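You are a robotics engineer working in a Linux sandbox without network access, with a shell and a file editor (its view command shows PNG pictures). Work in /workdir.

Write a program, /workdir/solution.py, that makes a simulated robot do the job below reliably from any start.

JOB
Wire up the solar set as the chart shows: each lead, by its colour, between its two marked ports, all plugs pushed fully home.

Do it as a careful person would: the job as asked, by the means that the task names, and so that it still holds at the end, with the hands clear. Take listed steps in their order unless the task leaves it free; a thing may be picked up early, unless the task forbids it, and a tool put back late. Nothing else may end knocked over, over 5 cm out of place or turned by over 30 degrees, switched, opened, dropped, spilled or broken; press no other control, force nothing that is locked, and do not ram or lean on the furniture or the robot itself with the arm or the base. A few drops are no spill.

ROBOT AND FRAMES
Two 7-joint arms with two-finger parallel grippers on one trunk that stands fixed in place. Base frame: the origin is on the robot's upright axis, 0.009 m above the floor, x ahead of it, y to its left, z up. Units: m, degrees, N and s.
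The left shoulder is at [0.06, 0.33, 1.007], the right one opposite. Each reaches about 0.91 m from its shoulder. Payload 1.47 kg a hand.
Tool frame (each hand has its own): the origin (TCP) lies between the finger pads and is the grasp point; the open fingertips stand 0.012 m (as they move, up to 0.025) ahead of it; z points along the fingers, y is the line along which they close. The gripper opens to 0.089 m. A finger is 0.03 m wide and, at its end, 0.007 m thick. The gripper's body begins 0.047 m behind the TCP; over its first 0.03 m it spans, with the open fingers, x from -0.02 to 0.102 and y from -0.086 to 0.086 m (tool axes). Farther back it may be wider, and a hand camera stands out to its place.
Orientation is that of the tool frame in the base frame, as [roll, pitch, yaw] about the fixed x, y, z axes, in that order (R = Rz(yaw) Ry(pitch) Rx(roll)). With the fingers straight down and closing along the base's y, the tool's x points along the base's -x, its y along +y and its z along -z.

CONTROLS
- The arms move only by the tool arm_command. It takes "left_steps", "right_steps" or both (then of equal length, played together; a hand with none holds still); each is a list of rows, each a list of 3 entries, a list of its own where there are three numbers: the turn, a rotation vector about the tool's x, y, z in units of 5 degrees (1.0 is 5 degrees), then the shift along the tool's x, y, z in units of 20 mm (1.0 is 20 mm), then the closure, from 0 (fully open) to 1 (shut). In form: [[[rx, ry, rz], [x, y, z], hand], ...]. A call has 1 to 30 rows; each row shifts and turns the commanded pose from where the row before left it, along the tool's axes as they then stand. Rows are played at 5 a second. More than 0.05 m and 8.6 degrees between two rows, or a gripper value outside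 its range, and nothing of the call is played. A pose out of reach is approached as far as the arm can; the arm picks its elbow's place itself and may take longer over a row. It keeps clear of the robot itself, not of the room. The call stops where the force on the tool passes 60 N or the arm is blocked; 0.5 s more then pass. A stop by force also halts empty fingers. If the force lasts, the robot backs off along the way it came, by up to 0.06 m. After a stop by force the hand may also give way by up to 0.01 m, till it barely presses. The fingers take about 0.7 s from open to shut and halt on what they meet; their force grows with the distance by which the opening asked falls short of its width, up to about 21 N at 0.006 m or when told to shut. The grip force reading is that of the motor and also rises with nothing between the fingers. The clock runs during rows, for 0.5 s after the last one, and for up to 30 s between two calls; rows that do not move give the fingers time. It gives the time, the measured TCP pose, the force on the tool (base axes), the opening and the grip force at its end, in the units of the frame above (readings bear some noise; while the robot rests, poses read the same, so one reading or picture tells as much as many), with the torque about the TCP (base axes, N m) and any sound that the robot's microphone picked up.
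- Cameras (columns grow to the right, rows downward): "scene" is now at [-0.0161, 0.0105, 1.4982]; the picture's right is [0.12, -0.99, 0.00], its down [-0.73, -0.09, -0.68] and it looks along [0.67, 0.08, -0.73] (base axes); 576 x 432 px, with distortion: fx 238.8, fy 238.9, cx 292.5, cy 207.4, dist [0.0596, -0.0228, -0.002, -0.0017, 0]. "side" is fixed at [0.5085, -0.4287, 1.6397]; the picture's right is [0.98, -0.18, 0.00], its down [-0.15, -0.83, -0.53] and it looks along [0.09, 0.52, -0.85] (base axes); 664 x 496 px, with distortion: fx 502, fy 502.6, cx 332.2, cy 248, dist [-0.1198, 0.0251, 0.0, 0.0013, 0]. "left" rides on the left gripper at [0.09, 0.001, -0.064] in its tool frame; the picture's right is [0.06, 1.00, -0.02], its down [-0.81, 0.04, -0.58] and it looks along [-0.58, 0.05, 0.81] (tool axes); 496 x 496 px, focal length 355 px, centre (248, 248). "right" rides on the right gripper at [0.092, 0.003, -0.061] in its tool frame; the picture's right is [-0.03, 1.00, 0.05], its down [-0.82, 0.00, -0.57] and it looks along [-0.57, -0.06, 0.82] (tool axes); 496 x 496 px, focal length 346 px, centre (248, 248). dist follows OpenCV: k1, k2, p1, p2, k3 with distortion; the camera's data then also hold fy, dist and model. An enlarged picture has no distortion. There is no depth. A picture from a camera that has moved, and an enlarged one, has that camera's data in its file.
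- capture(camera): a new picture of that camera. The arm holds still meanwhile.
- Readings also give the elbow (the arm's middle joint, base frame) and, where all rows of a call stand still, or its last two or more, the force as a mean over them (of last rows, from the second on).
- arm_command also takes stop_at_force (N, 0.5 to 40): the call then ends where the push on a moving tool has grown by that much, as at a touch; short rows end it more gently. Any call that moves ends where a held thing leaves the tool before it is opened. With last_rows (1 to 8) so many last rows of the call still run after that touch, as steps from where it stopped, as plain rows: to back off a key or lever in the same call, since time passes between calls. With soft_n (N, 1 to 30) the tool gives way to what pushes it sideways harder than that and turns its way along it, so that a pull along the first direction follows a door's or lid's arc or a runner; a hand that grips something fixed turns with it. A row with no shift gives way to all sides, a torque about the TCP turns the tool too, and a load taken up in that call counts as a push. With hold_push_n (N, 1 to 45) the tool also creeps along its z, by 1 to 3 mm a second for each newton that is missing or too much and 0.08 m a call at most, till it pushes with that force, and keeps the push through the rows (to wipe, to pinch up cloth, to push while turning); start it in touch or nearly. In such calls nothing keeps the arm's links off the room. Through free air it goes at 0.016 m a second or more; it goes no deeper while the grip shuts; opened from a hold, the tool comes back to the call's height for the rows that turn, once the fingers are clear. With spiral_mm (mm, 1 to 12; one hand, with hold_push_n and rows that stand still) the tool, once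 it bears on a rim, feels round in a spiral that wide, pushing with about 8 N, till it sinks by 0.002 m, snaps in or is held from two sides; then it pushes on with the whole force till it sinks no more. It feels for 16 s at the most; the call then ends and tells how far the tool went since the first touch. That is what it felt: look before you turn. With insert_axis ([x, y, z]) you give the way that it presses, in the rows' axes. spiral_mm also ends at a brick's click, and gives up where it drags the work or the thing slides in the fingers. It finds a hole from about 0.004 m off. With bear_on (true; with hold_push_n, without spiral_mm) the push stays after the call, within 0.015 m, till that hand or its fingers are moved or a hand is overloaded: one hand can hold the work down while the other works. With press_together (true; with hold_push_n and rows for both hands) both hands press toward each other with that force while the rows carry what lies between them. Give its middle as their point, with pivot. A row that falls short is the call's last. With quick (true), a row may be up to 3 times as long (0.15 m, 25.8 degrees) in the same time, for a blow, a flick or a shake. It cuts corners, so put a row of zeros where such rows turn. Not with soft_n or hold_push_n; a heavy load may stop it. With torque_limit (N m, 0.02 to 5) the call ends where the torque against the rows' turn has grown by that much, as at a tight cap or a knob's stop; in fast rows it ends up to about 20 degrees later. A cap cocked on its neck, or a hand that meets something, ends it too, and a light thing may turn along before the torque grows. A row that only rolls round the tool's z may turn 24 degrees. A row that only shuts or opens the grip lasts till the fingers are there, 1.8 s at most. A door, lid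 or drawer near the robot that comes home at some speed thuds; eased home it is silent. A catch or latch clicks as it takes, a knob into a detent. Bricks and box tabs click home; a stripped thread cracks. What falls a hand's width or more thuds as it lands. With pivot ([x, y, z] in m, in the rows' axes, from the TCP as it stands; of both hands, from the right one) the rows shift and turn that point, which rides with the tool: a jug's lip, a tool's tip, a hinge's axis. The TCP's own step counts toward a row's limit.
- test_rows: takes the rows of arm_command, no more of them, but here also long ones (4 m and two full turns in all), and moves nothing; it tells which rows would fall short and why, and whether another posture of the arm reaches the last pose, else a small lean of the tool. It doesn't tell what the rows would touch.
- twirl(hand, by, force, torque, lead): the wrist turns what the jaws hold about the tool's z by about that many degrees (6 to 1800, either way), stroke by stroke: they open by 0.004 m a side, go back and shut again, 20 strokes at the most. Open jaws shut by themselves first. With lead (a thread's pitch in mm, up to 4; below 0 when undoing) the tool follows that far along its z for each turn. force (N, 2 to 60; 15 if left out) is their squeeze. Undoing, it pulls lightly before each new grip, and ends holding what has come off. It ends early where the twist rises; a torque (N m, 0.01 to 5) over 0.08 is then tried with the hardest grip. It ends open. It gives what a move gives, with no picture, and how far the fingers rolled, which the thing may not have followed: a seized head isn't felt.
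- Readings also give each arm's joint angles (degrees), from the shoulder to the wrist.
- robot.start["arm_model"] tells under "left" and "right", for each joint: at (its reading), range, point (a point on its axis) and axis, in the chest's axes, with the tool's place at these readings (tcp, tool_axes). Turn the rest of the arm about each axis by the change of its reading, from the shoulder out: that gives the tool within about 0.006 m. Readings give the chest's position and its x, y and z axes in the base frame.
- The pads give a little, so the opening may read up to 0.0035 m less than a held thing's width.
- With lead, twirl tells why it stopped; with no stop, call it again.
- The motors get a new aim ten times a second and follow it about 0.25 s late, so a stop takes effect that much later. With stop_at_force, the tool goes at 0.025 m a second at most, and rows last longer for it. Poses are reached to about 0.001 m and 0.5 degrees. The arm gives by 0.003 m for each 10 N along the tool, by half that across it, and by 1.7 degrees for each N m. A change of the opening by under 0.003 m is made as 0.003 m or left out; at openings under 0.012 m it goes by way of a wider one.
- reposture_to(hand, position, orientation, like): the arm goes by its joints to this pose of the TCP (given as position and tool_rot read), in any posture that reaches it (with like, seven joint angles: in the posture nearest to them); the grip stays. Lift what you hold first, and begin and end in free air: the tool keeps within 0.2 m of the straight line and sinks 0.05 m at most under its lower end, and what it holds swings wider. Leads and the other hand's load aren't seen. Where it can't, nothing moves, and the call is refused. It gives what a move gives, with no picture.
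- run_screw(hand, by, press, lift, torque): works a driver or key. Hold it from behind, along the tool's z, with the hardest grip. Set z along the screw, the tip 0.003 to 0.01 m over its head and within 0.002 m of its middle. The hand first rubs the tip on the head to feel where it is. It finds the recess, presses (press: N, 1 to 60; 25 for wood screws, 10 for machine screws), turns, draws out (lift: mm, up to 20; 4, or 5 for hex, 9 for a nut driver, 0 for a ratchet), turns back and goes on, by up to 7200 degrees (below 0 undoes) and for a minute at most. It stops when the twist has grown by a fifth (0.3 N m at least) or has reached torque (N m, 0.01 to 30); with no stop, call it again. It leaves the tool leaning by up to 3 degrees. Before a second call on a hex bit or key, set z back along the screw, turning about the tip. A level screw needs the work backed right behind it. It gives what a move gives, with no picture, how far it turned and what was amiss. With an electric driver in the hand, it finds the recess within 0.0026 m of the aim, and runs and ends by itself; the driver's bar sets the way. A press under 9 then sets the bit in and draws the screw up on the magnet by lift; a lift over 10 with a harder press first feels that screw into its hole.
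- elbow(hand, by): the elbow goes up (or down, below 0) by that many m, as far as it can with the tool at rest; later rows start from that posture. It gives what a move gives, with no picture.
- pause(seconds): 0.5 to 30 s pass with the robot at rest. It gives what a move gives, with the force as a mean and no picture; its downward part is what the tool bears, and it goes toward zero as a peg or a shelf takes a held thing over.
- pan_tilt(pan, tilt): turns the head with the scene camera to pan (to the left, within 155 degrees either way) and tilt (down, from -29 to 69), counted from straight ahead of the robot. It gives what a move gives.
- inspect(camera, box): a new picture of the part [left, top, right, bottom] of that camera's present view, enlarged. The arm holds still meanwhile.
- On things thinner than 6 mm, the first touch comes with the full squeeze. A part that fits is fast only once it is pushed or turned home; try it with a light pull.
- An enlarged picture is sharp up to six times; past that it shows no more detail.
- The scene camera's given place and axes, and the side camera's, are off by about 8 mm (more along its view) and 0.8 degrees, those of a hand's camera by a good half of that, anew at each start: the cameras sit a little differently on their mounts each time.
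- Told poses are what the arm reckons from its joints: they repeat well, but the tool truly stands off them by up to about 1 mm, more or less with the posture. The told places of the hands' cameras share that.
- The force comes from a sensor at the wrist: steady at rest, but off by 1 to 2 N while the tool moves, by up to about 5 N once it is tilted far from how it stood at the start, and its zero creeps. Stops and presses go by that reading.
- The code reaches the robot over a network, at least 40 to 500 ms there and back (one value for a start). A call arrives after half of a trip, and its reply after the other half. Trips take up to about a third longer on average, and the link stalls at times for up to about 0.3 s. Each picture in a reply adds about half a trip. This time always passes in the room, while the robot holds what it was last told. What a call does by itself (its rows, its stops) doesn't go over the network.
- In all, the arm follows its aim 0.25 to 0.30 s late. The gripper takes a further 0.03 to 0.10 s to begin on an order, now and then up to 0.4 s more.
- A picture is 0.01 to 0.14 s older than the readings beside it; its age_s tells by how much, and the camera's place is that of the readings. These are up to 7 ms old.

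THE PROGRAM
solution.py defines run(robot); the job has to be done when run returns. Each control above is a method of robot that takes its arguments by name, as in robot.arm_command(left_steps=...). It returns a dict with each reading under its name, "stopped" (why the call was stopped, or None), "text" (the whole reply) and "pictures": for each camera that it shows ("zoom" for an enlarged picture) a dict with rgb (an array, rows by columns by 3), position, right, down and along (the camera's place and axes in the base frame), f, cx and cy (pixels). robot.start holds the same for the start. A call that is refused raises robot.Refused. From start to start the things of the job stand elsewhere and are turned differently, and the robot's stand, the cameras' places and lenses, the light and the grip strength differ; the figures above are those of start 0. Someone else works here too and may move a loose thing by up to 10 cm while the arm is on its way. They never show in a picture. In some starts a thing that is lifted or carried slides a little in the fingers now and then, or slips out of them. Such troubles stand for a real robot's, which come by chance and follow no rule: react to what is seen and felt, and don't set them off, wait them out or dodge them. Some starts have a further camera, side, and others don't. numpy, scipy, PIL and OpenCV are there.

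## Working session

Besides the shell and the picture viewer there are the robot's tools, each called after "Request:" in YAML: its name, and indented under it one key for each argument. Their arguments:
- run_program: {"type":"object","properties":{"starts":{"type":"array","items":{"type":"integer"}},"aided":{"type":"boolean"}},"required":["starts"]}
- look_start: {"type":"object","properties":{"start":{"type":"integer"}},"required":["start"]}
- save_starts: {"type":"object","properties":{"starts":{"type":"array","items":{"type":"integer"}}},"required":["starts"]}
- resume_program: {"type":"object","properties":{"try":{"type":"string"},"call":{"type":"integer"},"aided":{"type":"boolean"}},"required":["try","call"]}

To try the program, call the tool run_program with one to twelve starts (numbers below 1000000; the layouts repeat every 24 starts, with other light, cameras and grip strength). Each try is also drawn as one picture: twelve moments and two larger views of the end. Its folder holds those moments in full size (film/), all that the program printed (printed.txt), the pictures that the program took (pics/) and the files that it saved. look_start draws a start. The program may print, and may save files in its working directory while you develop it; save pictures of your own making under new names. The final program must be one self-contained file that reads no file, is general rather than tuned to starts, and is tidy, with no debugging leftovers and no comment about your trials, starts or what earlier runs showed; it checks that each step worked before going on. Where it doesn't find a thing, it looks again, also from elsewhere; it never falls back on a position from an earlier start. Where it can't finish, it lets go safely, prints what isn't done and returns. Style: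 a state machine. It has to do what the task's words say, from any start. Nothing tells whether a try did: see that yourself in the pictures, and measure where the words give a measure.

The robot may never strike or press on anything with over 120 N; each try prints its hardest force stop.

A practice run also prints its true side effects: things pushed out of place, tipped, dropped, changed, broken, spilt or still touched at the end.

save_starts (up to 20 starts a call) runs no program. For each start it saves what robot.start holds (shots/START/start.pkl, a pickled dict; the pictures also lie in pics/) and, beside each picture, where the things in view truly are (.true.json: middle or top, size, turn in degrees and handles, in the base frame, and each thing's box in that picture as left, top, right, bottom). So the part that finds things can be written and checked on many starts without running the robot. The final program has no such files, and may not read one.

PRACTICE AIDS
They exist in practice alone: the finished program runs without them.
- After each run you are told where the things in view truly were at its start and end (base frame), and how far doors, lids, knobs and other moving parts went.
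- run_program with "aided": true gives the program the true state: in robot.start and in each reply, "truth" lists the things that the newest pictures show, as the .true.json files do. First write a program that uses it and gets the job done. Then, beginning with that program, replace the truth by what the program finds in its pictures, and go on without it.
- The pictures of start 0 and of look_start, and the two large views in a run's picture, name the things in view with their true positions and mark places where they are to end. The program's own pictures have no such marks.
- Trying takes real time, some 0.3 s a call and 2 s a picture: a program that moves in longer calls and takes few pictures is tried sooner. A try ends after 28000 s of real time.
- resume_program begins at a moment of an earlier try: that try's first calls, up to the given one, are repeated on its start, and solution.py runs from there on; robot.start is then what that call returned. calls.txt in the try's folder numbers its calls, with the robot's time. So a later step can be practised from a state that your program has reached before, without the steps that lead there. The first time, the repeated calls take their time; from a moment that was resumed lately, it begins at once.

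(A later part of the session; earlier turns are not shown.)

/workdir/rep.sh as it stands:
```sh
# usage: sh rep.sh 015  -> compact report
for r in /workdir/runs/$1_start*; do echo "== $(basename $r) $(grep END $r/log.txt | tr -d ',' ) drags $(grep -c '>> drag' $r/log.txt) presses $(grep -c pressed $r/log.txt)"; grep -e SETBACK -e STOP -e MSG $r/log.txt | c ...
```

Request:
run_program:
  starts: [0,5,13,18]
  aided: true

```text
start 0: the program ran to its end; ended at 1777 s after 1187 calls; force stops 0; side effects: none; picture: runs/015_start0/film.png
truly, at the start (base frame, m): yellow lead middle [0.524, 0.368, 0.734]; yellow plug middle [0.499, 0.51, 0.737], turned 11.0 degrees; yellow plug middle [0.54, 0.229, 0.737], turned -158.0 degrees; red lead middle [0.588, 0.33, 0.734]; red plug middle [0.567, 0.467, 0.737], turned -13.0 degrees; red plug middle [0.631, 0.2, 0.737], turned -139.0 degrees; blue lead middle [0.551, 0.073, 0.734]; blue plug middle [0.498, 0.351, 0.737], turned 9.0 degrees; blue plug middle [0.565, -0.209, 0.737], turned -177.0 degrees; green lead middle [0.613, -0.033, 0.734]; green plug middle [0.636, 0.163, 0.737], turned -4.0 degrees; green plug middle [0.651, -0.215, 0.737], turned -144.0 degrees; black lead middle [0.673, -0.096, 0.734]; black plug middle [0.681, 0.043, 0.736], turned -22.0 degrees; black plug middle [0.68, -0.237, 0.736], turned -172.0 degrees
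truly, at the end (base frame, m): yellow lead middle [0.564, 0.414, 0.758]; yellow plug middle [0.628, 0.488, 0.769], turned -82.0 degrees; yellow plug middle [0.642, 0.347, 0.77], turned -81.0 degrees; red lead middle [0.641, 0.287, 0.773]; red plug middle [0.651, 0.292, 0.769], turned -87.0 degrees; red plug middle [0.663, 0.196, 0.769], turned -88.0 degrees; blue lead middle [0.597, -0.073, 0.744]; blue plug middle [0.671, 0.145, 0.769], turned -81.0 degrees; blue plug middle [0.719, -0.261, 0.769], turned -83.0 degrees; green lead middle [0.606, -0.035, 0.752]; green plug middle [0.676, 0.096, 0.769], turned -82.0 degrees; green plug middle [0.706, -0.152, 0.769], turned -85.0 degrees; black lead middle [0.583, -0.036, 0.738]; black plug middle [0.652, 0.044, 0.736], turned -99.0 degrees; black plug middle [0.647, -0.115, 0.738], turned -103.0 degrees
Setback: the fingers missed the black lead
Setback: the black plug is no longer where it was seen
Setback: the fingers missed the black lead
Setback: the black plug is no longer where it was seen
Setback: the fingers missed the black lead
Setback: the black plug did not stay in HOUSE BATTERY USB
Setback: the black plug did not stay in WEATHER RADIO POWER
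Setback: the black lead did not come along
Setback: the black plug is no longer where it was seen
Setback: the black plug is no longer where it was seen
Setback: the fingers did not come down on the table
Setback: the fingers did not come down on the table
Setback: the black plug is no longer where it was seen
Setback: the black plug is no longer where it was seen
Setback: the black plug is no longer where it was seen
Setback: the black plug is no longer where it was seen
Setback: the black lead did not come along
Setback: there is no room to take hold of the black lead
Setback: the black lead is no longer where it was seen
Setback: there is no room to take hold of the black lead
Setback: there is no room to take hold of the black lead
Setback: there is no room to take hold of the black lead
Setback: the black lead is no longer where it was seen
Setback: the black lead is no longer where it was seen
Setback: the black lead is no longer where it was seen
Setback: the black lead is no longer where it was seen
Not done: the yellow lead is not home in CHARGE CONTROLLER SOLAR.
Not done: the black lead is not home in HOUSE BATTERY USB.
Not done: the black lead is not home in WEATHER RADIO POWER.

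start 5: the program ran to its end; ended at 1215 s after 1061 calls; force stops 0; side effects: none; picture: runs/015_start5/film.png
truly, at the start (base frame, m): yellow lead middle [0.746, -0.104, 0.737]; yellow plug middle [0.853, -0.006, 0.738], turned -48.0 degrees; yellow plug middle [0.644, -0.207, 0.739], turned 137.0 degrees; red lead middle [0.702, -0.158, 0.738]; red plug middle [0.766, -0.03, 0.738], turned -21.0 degrees; red plug middle [0.641, -0.285, 0.738], turned 143.0 degrees; blue lead middle [0.602, -0.326, 0.735]; blue plug middle [0.679, -0.076, 0.738], turned -39.0 degrees; blue plug middle [0.493, -0.57, 0.738], turned 132.0 degrees; green lead middle [0.403, -0.485, 0.735]; green plug middle [0.553, -0.367, 0.738], turned -61.0 degrees; green plug middle [0.34, -0.659, 0.738], turned 179.0 degrees; black lead middle [0.406, -0.564, 0.735]; black plug middle [0.486, -0.456, 0.736], turned -51.0 degrees; black plug middle [0.437, -0.682, 0.737], turned -139.0 degrees
truly, at the end (base frame, m): yellow lead middle [0.736, -0.107, 0.763]; yellow plug middle [0.837, -0.093, 0.769], turned -124.0 degrees; yellow plug middle [0.751, -0.207, 0.77], turned -124.0 degrees; red lead middle [0.71, -0.252, 0.773]; red plug middle [0.722, -0.253, 0.769], turned -130.0 degrees; red plug middle [0.667, -0.336, 0.769], turned -129.0 degrees; blue lead middle [0.461, -0.364, 0.738]; blue plug middle [0.638, -0.377, 0.769], turned -123.0 degrees; blue plug middle [0.481, -0.515, 0.738], turned -120.0 degrees; green lead middle [0.47, -0.472, 0.754]; green plug middle [0.612, -0.417, 0.769], turned -125.0 degrees; green plug middle [0.467, -0.621, 0.769], turned -126.0 degrees; black lead middle [0.483, -0.456, 0.758]; black plug middle [0.584, -0.456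, 0.769], turned -125.0 degrees; black plug middle [0.517, -0.534, 0.775], turned -125.0 degrees
Setback: the black lead did not come along
Setback: the black plug is no longer where it was seen
Setback: the right hand cannot get over the lead
Setback: the blue plug did not come along
Setback: the blue plug did not come along
Setback: the black plug is no longer where it was seen
Setback: the blue plug did not come along
Setback: there is no room beside the black plug
Setback: the fingers did not come down on the table
Setback: the blue plug did not come along
Setback: the fingers did not come down on the table
Setback: the blue plug did not come along
Setback: the black plug did not stay in WEATHER RADIO POWER
Setback: there is no room beside the blue plug
Setback: the blue lead did not come along
Setback: the fingers did not come down on the table
Setback: the right hand cannot get over the lead
Not done: the yellow lead is not home in CHARGE CONTROLLER SOLAR.
Not done: the black lead is not home in WEATHER RADIO POWER.
Not done: the blue lead is not home in CABIN FAN POWER.

start 13: the program ran to its end; ended at 1698 s after 1312 calls; force stops 0; side effects: none; picture: runs/015_start13/film.png
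truly, at the start (base frame, m): yellow lead middle [0.657, 0.239, 0.734]; yellow plug middle [0.737, 0.347, 0.737], turned -61.0 degrees; yellow plug middle [0.636, 0.106, 0.736], turned -173.0 degrees; red lead middle [0.68, 0.134, 0.734]; red plug middle [0.718, 0.268, 0.736], turned -30.0 degrees; red plug middle [0.7, -0.006, 0.736], turned -158.0 degrees; blue lead middle [0.589, -0.076, 0.735]; blue plug middle [0.591, 0.202, 0.736], turned -7.0 degrees; blue plug middle [0.528, -0.343, 0.736], turned 157.0 degrees; green lead middle [0.588, -0.17, 0.734]; green plug middle [0.627, 0.019, 0.737], turned -37.0 degrees; green plug middle [0.58, -0.362, 0.736], turned 170.0 degrees; black lead middle [0.638, -0.247, 0.733]; black plug middle [0.693, -0.113, 0.735], turned -23.0 degrees; black plug middle [0.627, -0.384, 0.735], turned -167.0 degrees
truly, at the end (base frame, m): yellow lead middle [0.668, 0.29, 0.752]; yellow plug middle [0.746, 0.357, 0.767], turned -97.0 degrees; yellow plug middle [0.728, 0.216, 0.767], turned -97.0 degrees; red lead middle [0.64, 0.123, 0.76]; red plug middle [0.722, 0.161, 0.768], turned -97.0 degrees; red plug middle [0.708, 0.063, 0.771], turned -98.0 degrees; blue lead middle [0.567, -0.163, 0.739]; blue plug middle [0.587, 0.116, 0.736], turned -19.0 degrees; blue plug middle [0.657, -0.392, 0.767], turned -98.0 degrees; green lead middle [0.604, -0.154, 0.743]; green plug middle [0.697, -0.033, 0.764], turned -99.0 degrees; green plug middle [0.67, -0.282, 0.767], turned -99.0 degrees; black lead middle [0.576, -0.239, 0.733]; black plug middle [0.644, -0.108, 0.735], turned -32.0 degrees; black plug middle [0.526, -0.375, 0.735], turned 165.0 degrees
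Setback: the right hand cannot get over the lead
Setback: the fingers did not come down on the table
Setback: the black plug is no longer where it was seen
Setback: the black plug is no longer where it was seen
Setback: the black plug is no longer where it was seen
Setback: the right hand cannot get over the lead
Setback: the fingers missed the red lead
Setback: the black plug is no longer where it was seen
Setback: the fingers did not come down on the table
Setback: the black plug is no longer where it was seen
Setback: the fingers missed the red lead
Setback: the fingers did not come down on the table
Setback: the fingers missed the red lead
Setback: the black plug is no longer where it was seen
Setback: the black plug is no longer where it was seen
Setback: the black plug is no longer where it was seen
Setback: the black plug is no longer where it was seen
Setback: the black plug is no longer where it was seen
Setback: the black plug is no longer where it was seen
Setback: the black plug is no longer where it was seen
Setback: the black plug is no longer where it was seen
Setback: the black plug is no longer where it was seen
Setback: the black plug is no longer where it was seen
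Setback: the black plug is no longer where it was seen
Setback: the black plug is no longer where it was seen
Setback: the black plug is no longer where it was seen
Setback: the black plug is no longer where it was seen
Setback: the black plug is no longer where it was seen
Setback: the black plug is no longer where it was seen
Setback: the right hand cannot get over the lead
Setback: the right hand cannot get over the lead
Setback: the left hand cannot get over the lead
Not done: the red lead is not home in HOUSE BATTERY CHARGE.
Not done: the blue lead is not home in HOUSE BATTERY FAN.
Not done: the green lead is not home in HOUSE BATTERY LAMP.
Not done: the black lead is not home in HOUSE BATTERY USB.
Not done: the black lead is not home in WEATHER RADIO POWER.

start 18: the program ran to its end; ended at 2681 s after 2015 calls; force stops 4, the hardest at 75 N; side effects: none; picture: runs/015_start18/film.png
truly, at the start (base frame, m): yellow lead middle [0.607, -0.201, 0.751]; yellow plug middle [0.715, -0.103, 0.753], turned -46.0 degrees; yellow plug middle [0.489, -0.284, 0.753], turned 119.0 degrees; red lead middle [0.629, -0.256, 0.751]; red plug middle [0.744, -0.198, 0.753], turned -30.0 degrees; red plug middle [0.5, -0.31, 0.753], turned 123.0 degrees; blue lead middle [0.462, -0.492, 0.75]; blue plug middle [0.659, -0.285, 0.753], turned -44.0 degrees; blue plug middle [0.263, -0.697, 0.753], turned 136.0 degrees; green lead middle [0.288, -0.488, 0.75]; green plug middle [0.414, -0.334, 0.753], turned -48.0 degrees; green plug middle [0.141, -0.621, 0.753], turned 121.0 degrees; black lead middle [0.398, -0.52, 0.75]; black plug middle [0.498, -0.409, 0.752], turned -35.0 degrees; black plug middle [0.285, -0.616, 0.752], turned 128.0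 degrees
truly, at the end (base frame, m): yellow lead middle [0.664, -0.203, 0.773]; yellow plug middle [0.753, -0.207, 0.786], turned -133.0 degrees; yellow plug middle [0.656, -0.308, 0.785], turned -135.0 degrees; red lead middle [0.538, -0.328, 0.766]; red plug middle [0.616, -0.351, 0.785], turned -134.0 degrees; red plug middle [0.551, -0.422, 0.785], turned -133.0 degrees; blue lead middle [0.464, -0.493, 0.75]; blue plug middle [0.659, -0.285, 0.753], turned -44.0 degrees; blue plug middle [0.277, -0.709, 0.753], turned 143.0 degrees; green lead middle [0.345, -0.524, 0.772]; green plug middle [0.483, -0.496, 0.786], turned -132.0 degrees; green plug middle [0.31, -0.676, 0.785], turned -135.0 degrees; black lead middle [0.361, -0.511, 0.762]; black plug middle [0.451, -0.518, 0.757], turned -154.0 degrees; black plug middle [0.379, -0.601, 0.785], turned -138.0 degrees
k plug did not stay in WEATHER RADIO POWER
Setback: the fingers missed the blue lead
Setback: there is no room to take hold of the yellow lead
Setback: the black lead did not come along
Setback: the right hand cannot get over the lead
Setback: the fingers did not come down on the table
Setback: the yellow lead did not come along
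Setback: the black plug is no longer where it was seen
Setback: the fingers did not come down on the table
Setback: the right hand cannot get over the lead
Setback: the fingers missed the blue lead
Setback: the black lead did not come along
Setback: the black plug did not stay in HOUSE BATTERY USB
Setback: the fingers missed the blue lead
Setback: the fingers missed the blue lead
Setback: the black plug did not stay in HOUSE BATTERY USB
Setback: the fingers did not come down on the table
Setback: the fingers missed the blue lead
Setback: the fingers did not come down on the table
Setback: the black plug is no longer where it was seen
Setback: the fingers missed the blue lead
Setback: the black lead did not come along
Setback: the fingers missed the blue lead
Setback: the fingers did not come down on the table
Setback: the fingers missed the blue lead
Setback: the black lead did not come along
Setback: the black plug does not sit well in the fingers
Setback: the right hand cannot get over the lead
Setback: the black plug did not stay in WEATHER RADIO POWER
Setback: the black lead did not come along
Setback: the fingers missed the blue lead
Setback: the fingers did not come down on the table
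Setback: the fingers missed the blue lead
Setback: the fingers missed the blue lead
Setback: the fingers did not come down on the table
Setback: the fingers missed the blue lead
Setback: the right hand cannot get over the lead
Setback: the fingers missed the blue lead
Setback: the fingers missed the blue lead
Setback: the fingers missed the blue lead
Setback: the fingers did not come down on the table
Setback: the fingers did not come down on the table
Setback: the fingers missed the blue lead
Setback: the fingers missed the blue lead
Setback: the fingers missed the blue lead
Setback: the right hand cannot get over the lead
Setback: the fingers missed the blue lead
Setback: the fingers did not come down on the table
Not done: the blue lead is not home in HOUSE BATTERY FAN.
Not done: the black lead is not home in HOUSE BATTERY USB.
Not done: the black lead is not home in WEATHER RADIO POWER.
Not done: the blue lead is not home in CABIN FAN POWER.
```

```bash
cd /workdir && sh rep.sh 015
```

```text
== 015_start0 [1776] END [1 1 1 1 1 1 14 14 1 1] [1 0 1 1 1 1 0 0 1 1] 54.2087 drags 18 presses 10
[584] SETBACK the fingers missed the black lead
[909] SETBACK the black plug is no longer where it was seen
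[996] SETBACK the fingers missed the black lead
[1022] SETBACK the black plug is no longer where it was seen
[1050] SETBACK the fingers missed the black lead
[1163] SETBACK the black plug did not stay in HOUSE BATTERY USB
[1258] SETBACK the black plug did not stay in WEATHER RADIO POWER
[1284] STOP [ 0.6576 -0.0623  0.7693] [-8.1  1.3  4.2] stopped in row 1 (right hand): the force on the tool changed by as much as 
[1284] SETBACK the black lead did not come along
[1304] SETBACK the black plug is no longer where it was seen
[1318] SETBACK the black plug is no longer where it was seen
[1344] SETBACK the fingers did not come down on the table
== 015_start13 [1698] END [1 1 5 5 1 1 14 14 1 1] [1 1 1 0 0 0 0 0 1 1] 57.6533 drags 13 presses 14
[453] SETBACK the right hand cannot get over the lead
[477] SETBACK the fingers did not come down on the table
[496] SETBACK the black plug is no longer where it was seen
[588] SETBACK the black plug is no longer where it was seen
[598] SETBACK the black plug is no longer where it was seen
[692] SETBACK the right hand cannot get over the lead
[714] SETBACK the fingers missed the red lead
[735] SETBACK the black plug is no longer where it was seen
[752] SETBACK the fingers did not come down on the table
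[764] SETBACK the black plug is no longer where it was seen
[788] SETBACK the fingers missed the red lead
[809] SETBACK the fingers did not come down on the table
== 015_start18 [2681] END [1 7 1 1 14 2 14 14 1 14] [1 1 1 1 0 1 0 0 1 0] 161.7756 drags 49 presses 7
[139] MSG right ['right hand out of reach, approached as far as the arm can: row 4 (row 4: joint 4 at its end (1 is at the shoulde
[164] SETBACK the black plug is no longer where it was seen
[234] SETBACK the black plug is no longer where it was seen
[413] SETBACK the right hand cannot get over the lead
[427] SETBACK there is no room to take hold of the yellow lead
[440] SETBACK there is no room to take hold of the yellow lead
[548] SETBACK the black plug did not stay in HOUSE BATTERY USB
[561] SETBACK the black plug is no longer where it was seen
[615] SETBACK the black plug did not stay in WEATHER RADIO POWER
[826] MSG right ['stopped in row 1 (right hand): the held thing left the tool; the commanded pose is now the measured one'] [ 0.25
[826] STOP [ 0.2542 -0.6862  0.7818] [-0.2  0.8  1.5] stopped in row 1 (right hand): the held thing left the tool; the commanded p
[826] SETBACK the fingers missed the blue lead
== 015_start5 [1215] END [1 1 2 1 1 1 1 8 1 14] [1 0 1 1 1 1 1 0 1 0] 38.5622 drags 13 presses 4
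[217] MSG right ['right hand out of reach, approached as far as the arm can: row 1 (row 1: the arm is stretched; short by 0.0 m an
[438] STOP [ 0.4309 -0.548   0.7819] [ 0.5 -2.6 -0.5] stopped in row 2 (right hand): the force on the tool changed by as much as w
[438] SETBACK the black lead did not come along
[464] SETBACK the black plug is no longer where it was seen
[668] SETBACK the right hand cannot get over the lead
[720] STOP [ 0.4633 -0.5541  0.7617] [-1.   3.1  0.9] stopped in row 1 (right hand): the force on the tool changed by as much as w
[720] SETBACK the blue plug did not come along
[746] STOP [ 0.4621 -0.5534  0.7617] [-1.2  3.3  0.7] stopped in row 1 (right hand): the force on the tool changed by as much as w
[746] SETBACK the blue plug did not come along
[760] SETBACK the black plug is no longer where it was seen
[810] STOP [ 0.4667 -0.5223  0.7615] [-1.3  3.2  1.2] stopped in row 1 (right hand): the force on the tool changed by as much as w
[810] SETBACK the blue plug did not come along
```

```bash
cd /workdir; ls; ls src; wc -l src/*; cat build.sh; cat rep.sh; cat src/10_*.py src/dbg.py src/20_*.py
```

```text
build.sh
dev.py
ed.py
exp
mont.py
pics
rep.sh
runs
shots
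solution.py
src
start0
v
10_geometry.py
20_robot.py
30_row.py
32_ports.py
40_leads.py
50_bench.py
60_grips.py
70_machine.py
dbg.py
  197 src/10_geometry.py
  244 src/20_robot.py
   40 src/30_row.py
  257 src/32_ports.py
  182 src/40_leads.py
  310 src/50_bench.py
  147 src/60_grips.py
  404 src/70_machine.py
   76 src/dbg.py
 1857 total
cd /workdir; cat src/10*.py src/dbg.py src/[2-7]*.py > solution.py; python3 -c "import solution" 2>&1 | tail -5
# usage: sh rep.sh 015  -> compact report
for r in /workdir/runs/$1_start*; do echo "== $(basename $r) $(grep END $r/log.txt | tr -d ',' ) drags $(grep -c '>> drag' $r/log.txt) presses $(grep -c pressed $r/log.txt)"; grep -e SETBACK -e STOP -e MSG $r/log.txt | cut -c1-${2:-130} | head -${3:-12}; done
"""Wires up the solar set: reads the chart, finds the ports, then plugs in each lead."""
import itertools
from dataclasses import dataclass, field

import cv2
import numpy as np
from PIL import Image, ImageDraw, ImageFont
from scipy import ndimage
from scipy.optimize import least_squares, linear_sum_assignment, minimize
from scipy.signal import fftconvolve
from scipy.sparse import csgraph
from scipy.spatial.transform import Rotation

UP = np.array([0.0, 0.0, 1.0])
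MM = 0.001


class Setback(Exception):
    """A step did not work; the state machine recovers and tries another way."""


# ---------------------------------------------------------------- geometry

def unit(v):
    return np.asarray(v, float) / np.linalg.norm(v)


def ahead(heading):
    """The level unit vector of a heading in degrees."""
    a = np.radians(heading)
    return np.array([np.cos(a), np.sin(a), 0.0])


def leftward(heading):
    return ahead(heading + 90)


def heading_of(v):
    return float(np.degrees(np.arctan2(v[1], v[0])))


def wrap(angle):
    return (angle + 180) % 360 - 180


def at_height(point, z):
    return np.array([point[0], point[1], z])


def level_distance(a, b):
    return float(np.hypot(a[0] - b[0], a[1] - b[1]))


def tool_axes(heading, tilt, roll=0.0):
    """Tool axes with the fingers leaning from straight down toward the heading, camera on top."""
    lean = Rotation.from_euler('ZXY', [heading, roll, -tilt], degrees=True).as_matrix()
    return lean @ np.diag([1.0, -1.0, -1.0])


def turn_between(a, b):
    """The rotation vector in degrees, in the axes a, that turns the axes a into the axes b."""
    return Rotation.from_matrix(a.T @ b).as_rotvec(degrees=True)


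def floats(values):
    return [float(v) for v in values]


def meeting_point(rays):
    """The point nearest to all rays, each given as (origin, unit direction)."""
    across = [np.eye(3) - np.outer(d, d) for _, d in rays]
    return np.linalg.solve(sum(across), sum(m @ o for m, (o, _) in zip(across, rays)))


class View:
    """A picture with its camera. `fix` is a shift and turn of the camera in its own axes."""

    def __init__(self, picture, fix=None):
        self.rgb = np.asarray(picture['rgb'])
        self.told_origin = np.asarray(picture['position'], float)
        told = np.array([picture['right'], picture['down'], picture['along']], float).T
        self.told_axes = Rotation.from_matrix(told).as_matrix()
        self.focal = np.array([picture['f'], picture.get('fy', picture['f'])], float)
        self.centre = np.array([picture['cx'], picture['cy']], float) - 0.5
        self.dist = np.asarray(picture['dist'], float) if picture.get('dist') is not None else None
        self.size = np.array(self.rgb.shape[1::-1])
        self.correct(np.zeros(6) if fix is None else fix)

    def correct(self, fix):
        self.origin = self.told_origin + self.told_axes @ fix[:3]
        self.axes = self.told_axes @ Rotation.from_rotvec(fix[3:]).as_matrix()
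        return self

    def project(self, points):
        c = (np.asarray(points, float) - self.origin) @ self.axes
        depth = np.maximum(c[..., 2], 1e-4)
        x, y = c[..., 0] / depth, c[..., 1] / depth
        if self.dist is not None:
            k1, k2, p1, p2, k3 = self.dist
            r = np.minimum(x * x + y * y, 3.0)
            gain = 1 + k1 * r + k2 * r ** 2 + k3 * r ** 3
            x, y = (x * gain + 2 * p1 * x * y + p2 * (r + 2 * x * x),
                    y * gain + 2 * p2 * x * y + p1 * (r + 2 * y * y))
        return np.stack([x, y], -1) * self.focal + self.centre

    def ray(self, pixel):
        xy = (np.asarray(pixel, float) - self.centre) / self.focal
        if self.dist is not None:
            xy = cv2.undistortPoints(xy.reshape(1, 1, 2), np.eye(3), self.dist).ravel()
        return self.origin, unit(self.axes @ np.append(xy, 1.0))

    def on_plane(self, pixel, point, normal=UP):
        origin, direction = self.ray(pixel)
        return origin + direction * ((point - origin) @ normal) / (direction @ normal)

    def shows(self, points, margin=0):
        pixels = self.project(points)
        return bool(np.all(pixels >= margin) and np.all(pixels <= self.size - 1 - margin))

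    def sample(self, points):
        """The colours at a grid of points, and which of them lie inside the picture."""
        pixels = self.project(points).astype(np.float32)
        row, col = pixels.shape[0] // 2, pixels.shape[1] // 2
        stride = min(np.linalg.norm(pixels[row, col] - pixels[row, col - 1]),
                     np.linalg.norm(pixels[row, col] - pixels[row - 1, col]))
        source = self.rgb.astype(np.float32)
        if 1.3 < stride < 20:
            source = cv2.GaussianBlur(source, (0, 0), 0.4 * float(stride))
        colours = cv2.remap(source, pixels, None, cv2.INTER_LINEAR, borderMode=cv2.BORDER_REPLICATE)
        return colours, np.all((pixels >= 0) & (pixels <= self.size - 1), -1)


class Sheet:
    """A flat grid of points in the room, onto which pictures are redrawn true to scale."""

    def __init__(self, middle, right, down, width, height, step):
        self.right, self.down, self.step = right, down, step
        self.shape = (int(height / step) | 1, int(width / step) | 1)
        self.corner = middle - (right * (self.shape[1] // 2) + down * (self.shape[0] // 2)) * step
        rows, cols = np.indices(self.shape)
        self.points = self.point(cols[..., None], rows[..., None])

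    def point(self, col, row):
        return self.corner + (self.right * col + self.down * row) * self.step

    def cell(self, points):
        """Column and row of points."""
        offset = (np.asarray(points) - self.corner) / self.step
        return np.stack([offset @ self.right, offset @ self.down], -1)

    def read(self, layer, points, outside=0.0):
        """The values of a layer drawn on this sheet at some points."""
        cells = self.cell(np.atleast_2d(points))
        return ndimage.map_coordinates(layer, [cells[..., 1], cells[..., 0]], np.float32,
                                       order=1, cval=outside)

    def draw(self, views):
        """A mosaic of the views, and where any of them shows the sheet."""
        total = np.zeros(self.shape + (3,), np.float32)
        weights = np.zeros(self.shape, np.float32)
        for view in views:
            colours, inside = view.sample(self.points)
            pixels = view.project(self.points)
            border = np.minimum(pixels, view.size - 1 - pixels).min(-1)
            weight = (inside * (np.clip(border, 0, 30) + 0.1)).astype(np.float32)
            total += colours * weight[..., None]
            weights += weight
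        seen = weights > 0
        image = total / np.maximum(weights, 1e-6)[..., None]
        if seen.any():
            image[~seen] = np.median(image[seen], 0)
        return image, seen


def disc(radius):
    size = 2 * int(round(radius)) + 1
    return cv2.getStructuringElement(cv2.MORPH_ELLIPSE, (size, size))


def opened(mask, radius):
    return cv2.morphologyEx(mask.astype(np.uint8), cv2.MORPH_OPEN, disc(radius)) > 0


def grown(mask, radius):
    return cv2.dilate(mask.astype(np.uint8), disc(radius)) > 0


def peaks(score, spacing, floor, count):
    """The highest local maxima of a score map as (value, column, row)."""
    rows, cols = np.nonzero((score == ndimage.maximum_filter(score, spacing)) & (score > floor))
    return sorted(zip(score[rows, cols], cols, rows), reverse=True)[:count]


def hue_and_saturation(rgb, white):
    hsv = cv2.cvtColor(((rgb + 2.0) / (white + 2.0)).astype(np.float32), cv2.COLOR_RGB2HSV)
    return hsv[..., 0], hsv[..., 1]



class DBG:
    t = 0
    verbose = False
    n = 0
    cands = []

    @staticmethod
    def log(*a):
        with np.printoptions(precision=4, suppress=True, linewidth=200, legacy='1.25'):
            import builtins
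            with open('log.txt', 'a') as f:
                builtins.print('[%.0f]' % DBG.t, *[round(float(x), 4) if isinstance(x, (float, np.floating)) else x for x in a], file=f)

    @staticmethod
    def reply(arm, reply):
        DBG.t = reply['t']
        arm.joints = reply[arm.name + '_joint angles']
        arm.elbow = reply[arm.name + '_elbow']
        extra = [l for l in reply['text'].splitlines() if not l.startswith(('t:', 'left_', 'right_', 'chest', 'head pan', 'left joints', 'right joints')) and 'as much as was asked' not in l]
        extra = [l for l in extra if 'first touch' not in l and 'sank and bears' not in l and l != 'heard: snap']
        if extra or DBG.verbose:
            DBG.log('MSG', arm.name, extra, arm.position, arm.force, arm.width, arm.joints)

    @staticmethod
    def save(name, img):
        DBG.n += 1
        img = np.clip(img, 0, 255).astype(np.uint8)
        cv2.imwrite('d%03d_%s.jpg' % (DBG.n, name), img[..., ::-1] if img.ndim == 3 else img)

    @staticmethod
    def dump(name, obj):
        import pickle
        pickle.dump(obj, open(name + '.pkl', 'wb'))


    @staticmethod
    def truth(w):
        if 'truth' not in w.bench.robot.start: return []
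        t = w.bench.robot.capture(camera=w.errand.arm.name if w.errand else 'scene')['truth']
        return t if isinstance(t, list) else t['things']

    @staticmethod
    def mark(tv, plugs):
        im = np.clip(tv.image / np.median(tv.image, (0, 1)) * 150, 0, 255).astype(np.uint8).copy()
        im[cv2.morphologyEx((tv.leads > 0.7).astype(np.uint8), cv2.MORPH_GRADIENT, np.ones((2, 2))) > 0] = 255
        for p in plugs:
            cv2.arrowedLine(im, np.int32(tv.sheet.cell(p.point(-p.length / 2))), np.int32(tv.sheet.cell(p.point(p.length / 2))), (255, 0, 255), 1)
        return im

    @staticmethod
    def survey(w):
        DBG.save('survey', DBG.mark(w.view, sum(w.loose.values(), [])))
        DBG.log('pic', DBG.n)

    @staticmethod
    def near(w, view, plugs):
        DBG.save('near', DBG.mark(view, plugs))

    @staticmethod
    def inhand(w, tag):
        e = w.errand; arm = e.arm
        sh = arm.position + arm.axes @ e.shoulder
        if tag == 'left': sh = e.port.as_seen_by[arm]
        T = [t for t in DBG.truth(w) if t['name'] == e.port.colour + ' plug']
        if T:
            t = min(T, key=lambda t: np.linalg.norm(t['centre'] - sh))
            h = heading_of(arm.axes[:, 2]); d = np.array(t['centre']) - sh
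            DBG.log('TRUE', tag, np.array([d @ ahead(h), d @ leftward(h), d[2]]).round(4) * 1000, 'yaw %.0f' % wrap(t['yaw'] + 90 - h), 'tilt', t['tilt'], t['size'] if tag == 'shut' else '')

    @staticmethod
    def end(w):
        import time
        DBG.log('END', [p.attempts for p in w.bench.ports], [int(p.home) for p in w.bench.ports], time.process_time())
        DBG.dump('ports', dict(heading=w.bench.heading, ports=[(str(p), p.colour, p.point, p.filled) for p in w.bench.ports]))

# ---------------------------------------------------------------- the robot

FULL_OPENING = 0.089
HEEL = np.array([-0.015, 0.0, 0.025])   # lower corner of the nearly shut pads, in tool axes
TOE = np.array([0.015, 0.0, 0.025])     # their corner on the camera's side


def hand_outline(opening):
    """Points on the outside of the fingers, gripper, camera and wrist, in tool axes."""
    pad, knuckle = opening / 2, 0.054 + 0.36 * opening
    sections = [(-0.015, 0.015, pad + 0.007, 0.025), (-0.015, 0.015, pad + 0.015, 0.014),
                (-0.015, 0.015, pad + 0.017, -0.01), (-0.016, 0.016, pad + 0.034, -0.036),
                (-0.02, 0.02, knuckle, -0.047), (-0.02, 0.02, knuckle, -0.065), (-0.03, 0.03, 0.054, -0.085),
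                (0.07, 0.102, 0.025, -0.065), (-0.055, 0.115, 0.028, -0.085), (-0.06, 0.09, 0.028, -0.12)]
    sections += [(-0.04, 0.04, 0.045, z) for z in (-0.12, -0.16, -0.2, -0.25, -0.3)]
    return np.array([(x, y, z) for low, high, half, z in sections for x in (low, high) for y in (-half, 0, half)])


class Camera:
    def __init__(self, robot, name):
        self.robot, self.name = robot, name
        self.fix = np.zeros(6)
        self.whole = View(robot.start['pictures'][name])

    def capture(self):
        self.whole = View(self.robot.capture(camera=self.name)['pictures'][self.name], self.fix)
        return self.whole

    def present(self):
        """The camera as it stands now, for aiming."""
        return self.whole.correct(self.fix)

    def enlarge(self, points):
        """An enlarged view that holds the given points as far as the camera sees them."""
        whole = self.present()
        pixels = np.clip(whole.project(points), 0, whole.size)
        share = np.clip(np.max(np.ptp(pixels, axis=0) / whole.size), 1 / 6, 0.98)
        span = np.ceil(whole.size * share)
        corner = np.clip(np.round((pixels.min(0) + pixels.max(0) - span) / 2), 0, whole.size - span)
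        reply = self.robot.inspect(camera=self.name, box=[int(v) for v in (*corner, *(corner + span))])
        return View(reply['pictures']['zoom'], self.fix)

    def enlarge_about(self, point, radius):
        right = self.present().axes[:, 0] * radius
        return self.enlarge([point - right, point + right])


class HandCamera(Camera):
    def __init__(self, robot, arm):
        super().__init__(robot, arm.name)
        self.arm = arm
        self.mount_origin = arm.axes.T @ (self.whole.told_origin - arm.position)
        self.mount_axes = arm.axes.T @ self.whole.told_axes

    def present(self):
        self.whole.told_origin = self.arm.position + self.arm.axes @ self.mount_origin
        self.whole.told_axes = self.arm.axes @ self.mount_axes
        return self.whole.correct(self.fix)

    def enlarge(self, points):
        if not self.arm.steady:
            self.arm.rest()
        return super().enlarge(points)

    def stand_for(self, point, axes, distance, right=0.0, down=0.0):
        """The TCP's place from which the point shows that many degrees right of and below the middle."""
        sight = unit([np.tan(np.radians(right)), np.tan(np.radians(down)), 1.0])
        return point - axes @ (self.mount_origin + self.mount_axes @ sight * distance)


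class Kinematics:
    def __init__(self, start, name):
        model = start['arm_model'][name]
        chest, chest_axes = np.array(start['chest position']), np.array(start['chest axes'])
        self.readings = np.radians(model['at'])
        self.low, self.high = np.radians(model['range']).T
        self.points = np.array(model['point']) @ chest_axes + chest
        self.hinges = np.array([unit(axis) for axis in np.array(model['axis']) @ chest_axes])
        self.crosses = [np.cross(np.eye(3), hinge) for hinge in self.hinges]
        self.tcp = np.array(model['tcp']) @ chest_axes + chest
        self.axes = chest_axes.T @ np.array(model['tool_axes']).T
        self.shoulder = self.points[0]
        elbow, wrist = self.points[3], self.points[5]
        self.length = np.linalg.norm(elbow - self.shoulder) + np.linalg.norm(wrist - elbow)
        to_wrist = self.axes.T @ (wrist - self.tcp)
        self.hand_length, self.wrist_offset = -to_wrist[2], np.hypot(*to_wrist[:2])

    def forward(self, angles):
        """TCP, tool axes, and each joint's point and axis, for angles in radians."""
        turn, shift, points, hinges = np.eye(3), np.zeros(3), [], []
        for point, hinge, cross, angle in zip(self.points, self.hinges, self.crosses, angles - self.readings):
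            points.append(turn @ point + shift)
            hinges.append(turn @ hinge)
            step = np.eye(3) + np.sin(angle) * cross + (1 - np.cos(angle)) * cross @ cross
            shift = shift + turn @ (point - step @ point)
            turn = turn @ step
        return turn @ self.tcp + shift, turn @ self.axes, np.array(points), np.array(hinges)

    def elbow_up_angles(self, position, axes):
        """Joint angles in degrees that reach a pose with the elbow up, or None."""
        swing = np.radians(heading_of(position - axes[:, 2] * self.hand_length - self.shoulder))
        angles = np.array([swing * np.sign(self.hinges[0][2]), 0.0, 0.0, 1.7, 0.0, 1.0, 0.0])
        for _ in range(80):
            tcp, tool, points, hinges = self.forward(angles)
            error = np.append(position - tcp, 0.3 * Rotation.from_matrix(axes @ tool.T).as_rotvec())
            if np.linalg.norm(error) < 5e-4:
                return np.degrees(angles)
            jacobian = np.vstack([np.cross(hinges, tcp - points).T, 0.3 * hinges.T])
            step = jacobian.T @ np.linalg.solve(jacobian @ jacobian.T + 1e-4 * np.eye(6), error)
            angles = np.clip(angles + step * min(1, 0.3 / np.abs(step).max()), self.low + 0.05, self.high - 0.05)
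        return None

    def spare_reach(self, position, axes):
        """How much farther the arm could stretch at this pose; below zero it is out of reach."""
        to_wrist = position - axes[:, 2] * self.hand_length - self.shoulder
        along = to_wrist @ axes[:, 2]
        across = np.sqrt(max(to_wrist @ to_wrist - along ** 2, 0.0))
        return self.length - np.hypot(along, across - self.wrist_offset)

    def comfort(self, position, axes):
        """How far a pose is from being out of reach or too close to the robot; below zero it won't do."""
        wrist = position - axes[:, 2] * self.hand_length
        return min(self.spare_reach(position, axes), np.linalg.norm(wrist - self.shoulder) - 0.17,
                   level_distance(wrist, self.shoulder) - 0.15, level_distance(wrist, np.zeros(3)) - 0.24)


class Arm:
    """One arm: keeps the commanded pose and turns wanted poses into rows."""

    def __init__(self, robot, name):
        self.robot, self.name = robot, name
        self.side = 1 if name == 'left' else -1
        self.kinematics = Kinematics(robot.start, name)
        self.heard = []
        self.take(robot.start)
        self.aim, self.aim_axes = self.position, self.axes
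        self.closure = float(np.clip(1 - self.width / FULL_OPENING, 0, 1))
        self.camera = HandCamera(robot, self)
        self.parked = False

    def take(self, reply):
        self.position = np.array(reply[self.name + '_position'], float)
        self.axes = Rotation.from_euler('xyz', reply[self.name + '_tool_rot'], degrees=True).as_matrix()
        self.force = np.array(reply[self.name + '_force'], float)
        self.width = reply[self.name + '_width']
        self.stopped = reply.get('stopped')
        self.steady = False
        self.heard += [line for line in reply['text'].splitlines() if line.startswith('heard')]
        DBG.reply(self, reply)  # DBG

    def heard_snap(self):
        return any('snap' in sound or 'click' in sound for sound in self.heard)

    def rows(self, poses, stride, twist):
        """Rows along straight lines through the poses, and the pose at the end of each row."""
        rows, ends = [], []
        position, axes = self.aim, self.aim_axes
        for goal, goal_axes in poses:
            turn = turn_between(axes, goal_axes)
            count = int(np.ceil(max(np.linalg.norm(goal - position) / stride, np.linalg.norm(turn) / twist, 0.1)))
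            shift = (goal - position) / count
            for _ in range(count):
                rows.append([floats(turn / count / 5), floats(axes.T @ shift / 0.02), self.closure])
                position = position + shift
                axes = axes @ Rotation.from_rotvec(turn / count, degrees=True).as_matrix()
                ends.append((position, axes))
        return rows, ends

    def can_follow(self, poses):
        rows, _ = self.rows(poses, 0.12, 30)
        try:
            reply = self.robot.test_rows(**{self.name + '_steps': rows[:30]})
        except self.robot.Refused:
            return False
        if 'fall short' in reply['text']: DBG.log('test_rows', reply['text'])  # DBG
        return 'fall short' not in reply['text']

    def follow(self, poses, stride=0.04, twist=8.0, **options):
        """Moves through the poses; tells whether it got to the end without a stop."""
        self.parked = False
        rows, ends = self.rows(poses, stride, twist)
        for first in range(0, len(rows), 30):
            way = [(self.aim, self.aim_axes)] + ends[first:first + 30]
            self.take(self.robot.arm_command(**{self.name + '_steps': rows[first:first + 30]}, **options))
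            if self.stopped:
                if options.get('stop_at_force', 99) > 5 and 'hold_push_n' not in options: DBG.log('STOP', self.position, self.force, self.stopped)  # DBG
                self.aim, self.aim_axes = self.nearest_on(way)
                return False
            self.aim, self.aim_axes = way[-1]
        return True

    def nearest_on(self, way):
        """Where a stop has left the commanded pose: on the way, as far along as the tool got."""
        best = (4 * MM, self.position, self.axes)
        for (start, start_axes), (end, end_axes) in zip(way, way[1:]):
            turn = turn_between(start_axes, end_axes)
            line = np.append(end - start, turn * MM)
            here = np.append(self.position - start, turn_between(start_axes, self.axes) * MM)
            share = np.clip(here @ line / max(line @ line, 1e-12), 0, 1)
            miss = np.linalg.norm(here - share * line)
            if miss < best[0]:
                best = (miss, start + share * (end - start),
                        start_axes @ Rotation.from_rotvec(turn * share, degrees=True).as_matrix())
        return best[1:]

    def move(self, position, axes=None, **options):
        return self.follow([(position, self.aim_axes if axes is None else axes)], **options)

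    def settle(self, position, tolerance=0.4 * MM):
        """Trims away what the last move has left between the tool and a position close by."""
        for _ in range(3):
            error = position - self.position
            if not tolerance < np.linalg.norm(error) < 0.01:
                break
            self.move(self.aim + error)

    def push(self, direction, force, search):
        """Presses in a direction until the tool sinks no more, feeling that many mm around for a hole."""
        self.move(self.aim, hold_push_n=force, spiral_mm=search, insert_axis=floats(self.aim_axes.T @ direction))
        self.aim, self.aim_axes = self.position, self.axes

    def set_opening(self, width):
        self.closure = float(np.clip(1 - width / FULL_OPENING, 0, 1))
        self.move(self.aim)

    def rest(self):
        self.take(self.robot.pause(seconds=0.5))
        self.steady = True

    def reposture(self, position, axes):
        angles = self.kinematics.elbow_up_angles(position, axes)
        if angles is None:
            return False
        try:
            self.take(self.robot.reposture_to(
                hand=self.name, position=floats(position), like=floats(angles),
                orientation=floats(Rotation.from_matrix(axes).as_euler('xyz', degrees=True))))
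        except self.robot.Refused:
            return False
        self.parked = False
        self.aim, self.aim_axes = (self.position, self.axes) if self.stopped else (position, axes)
        return not self.stopped
```

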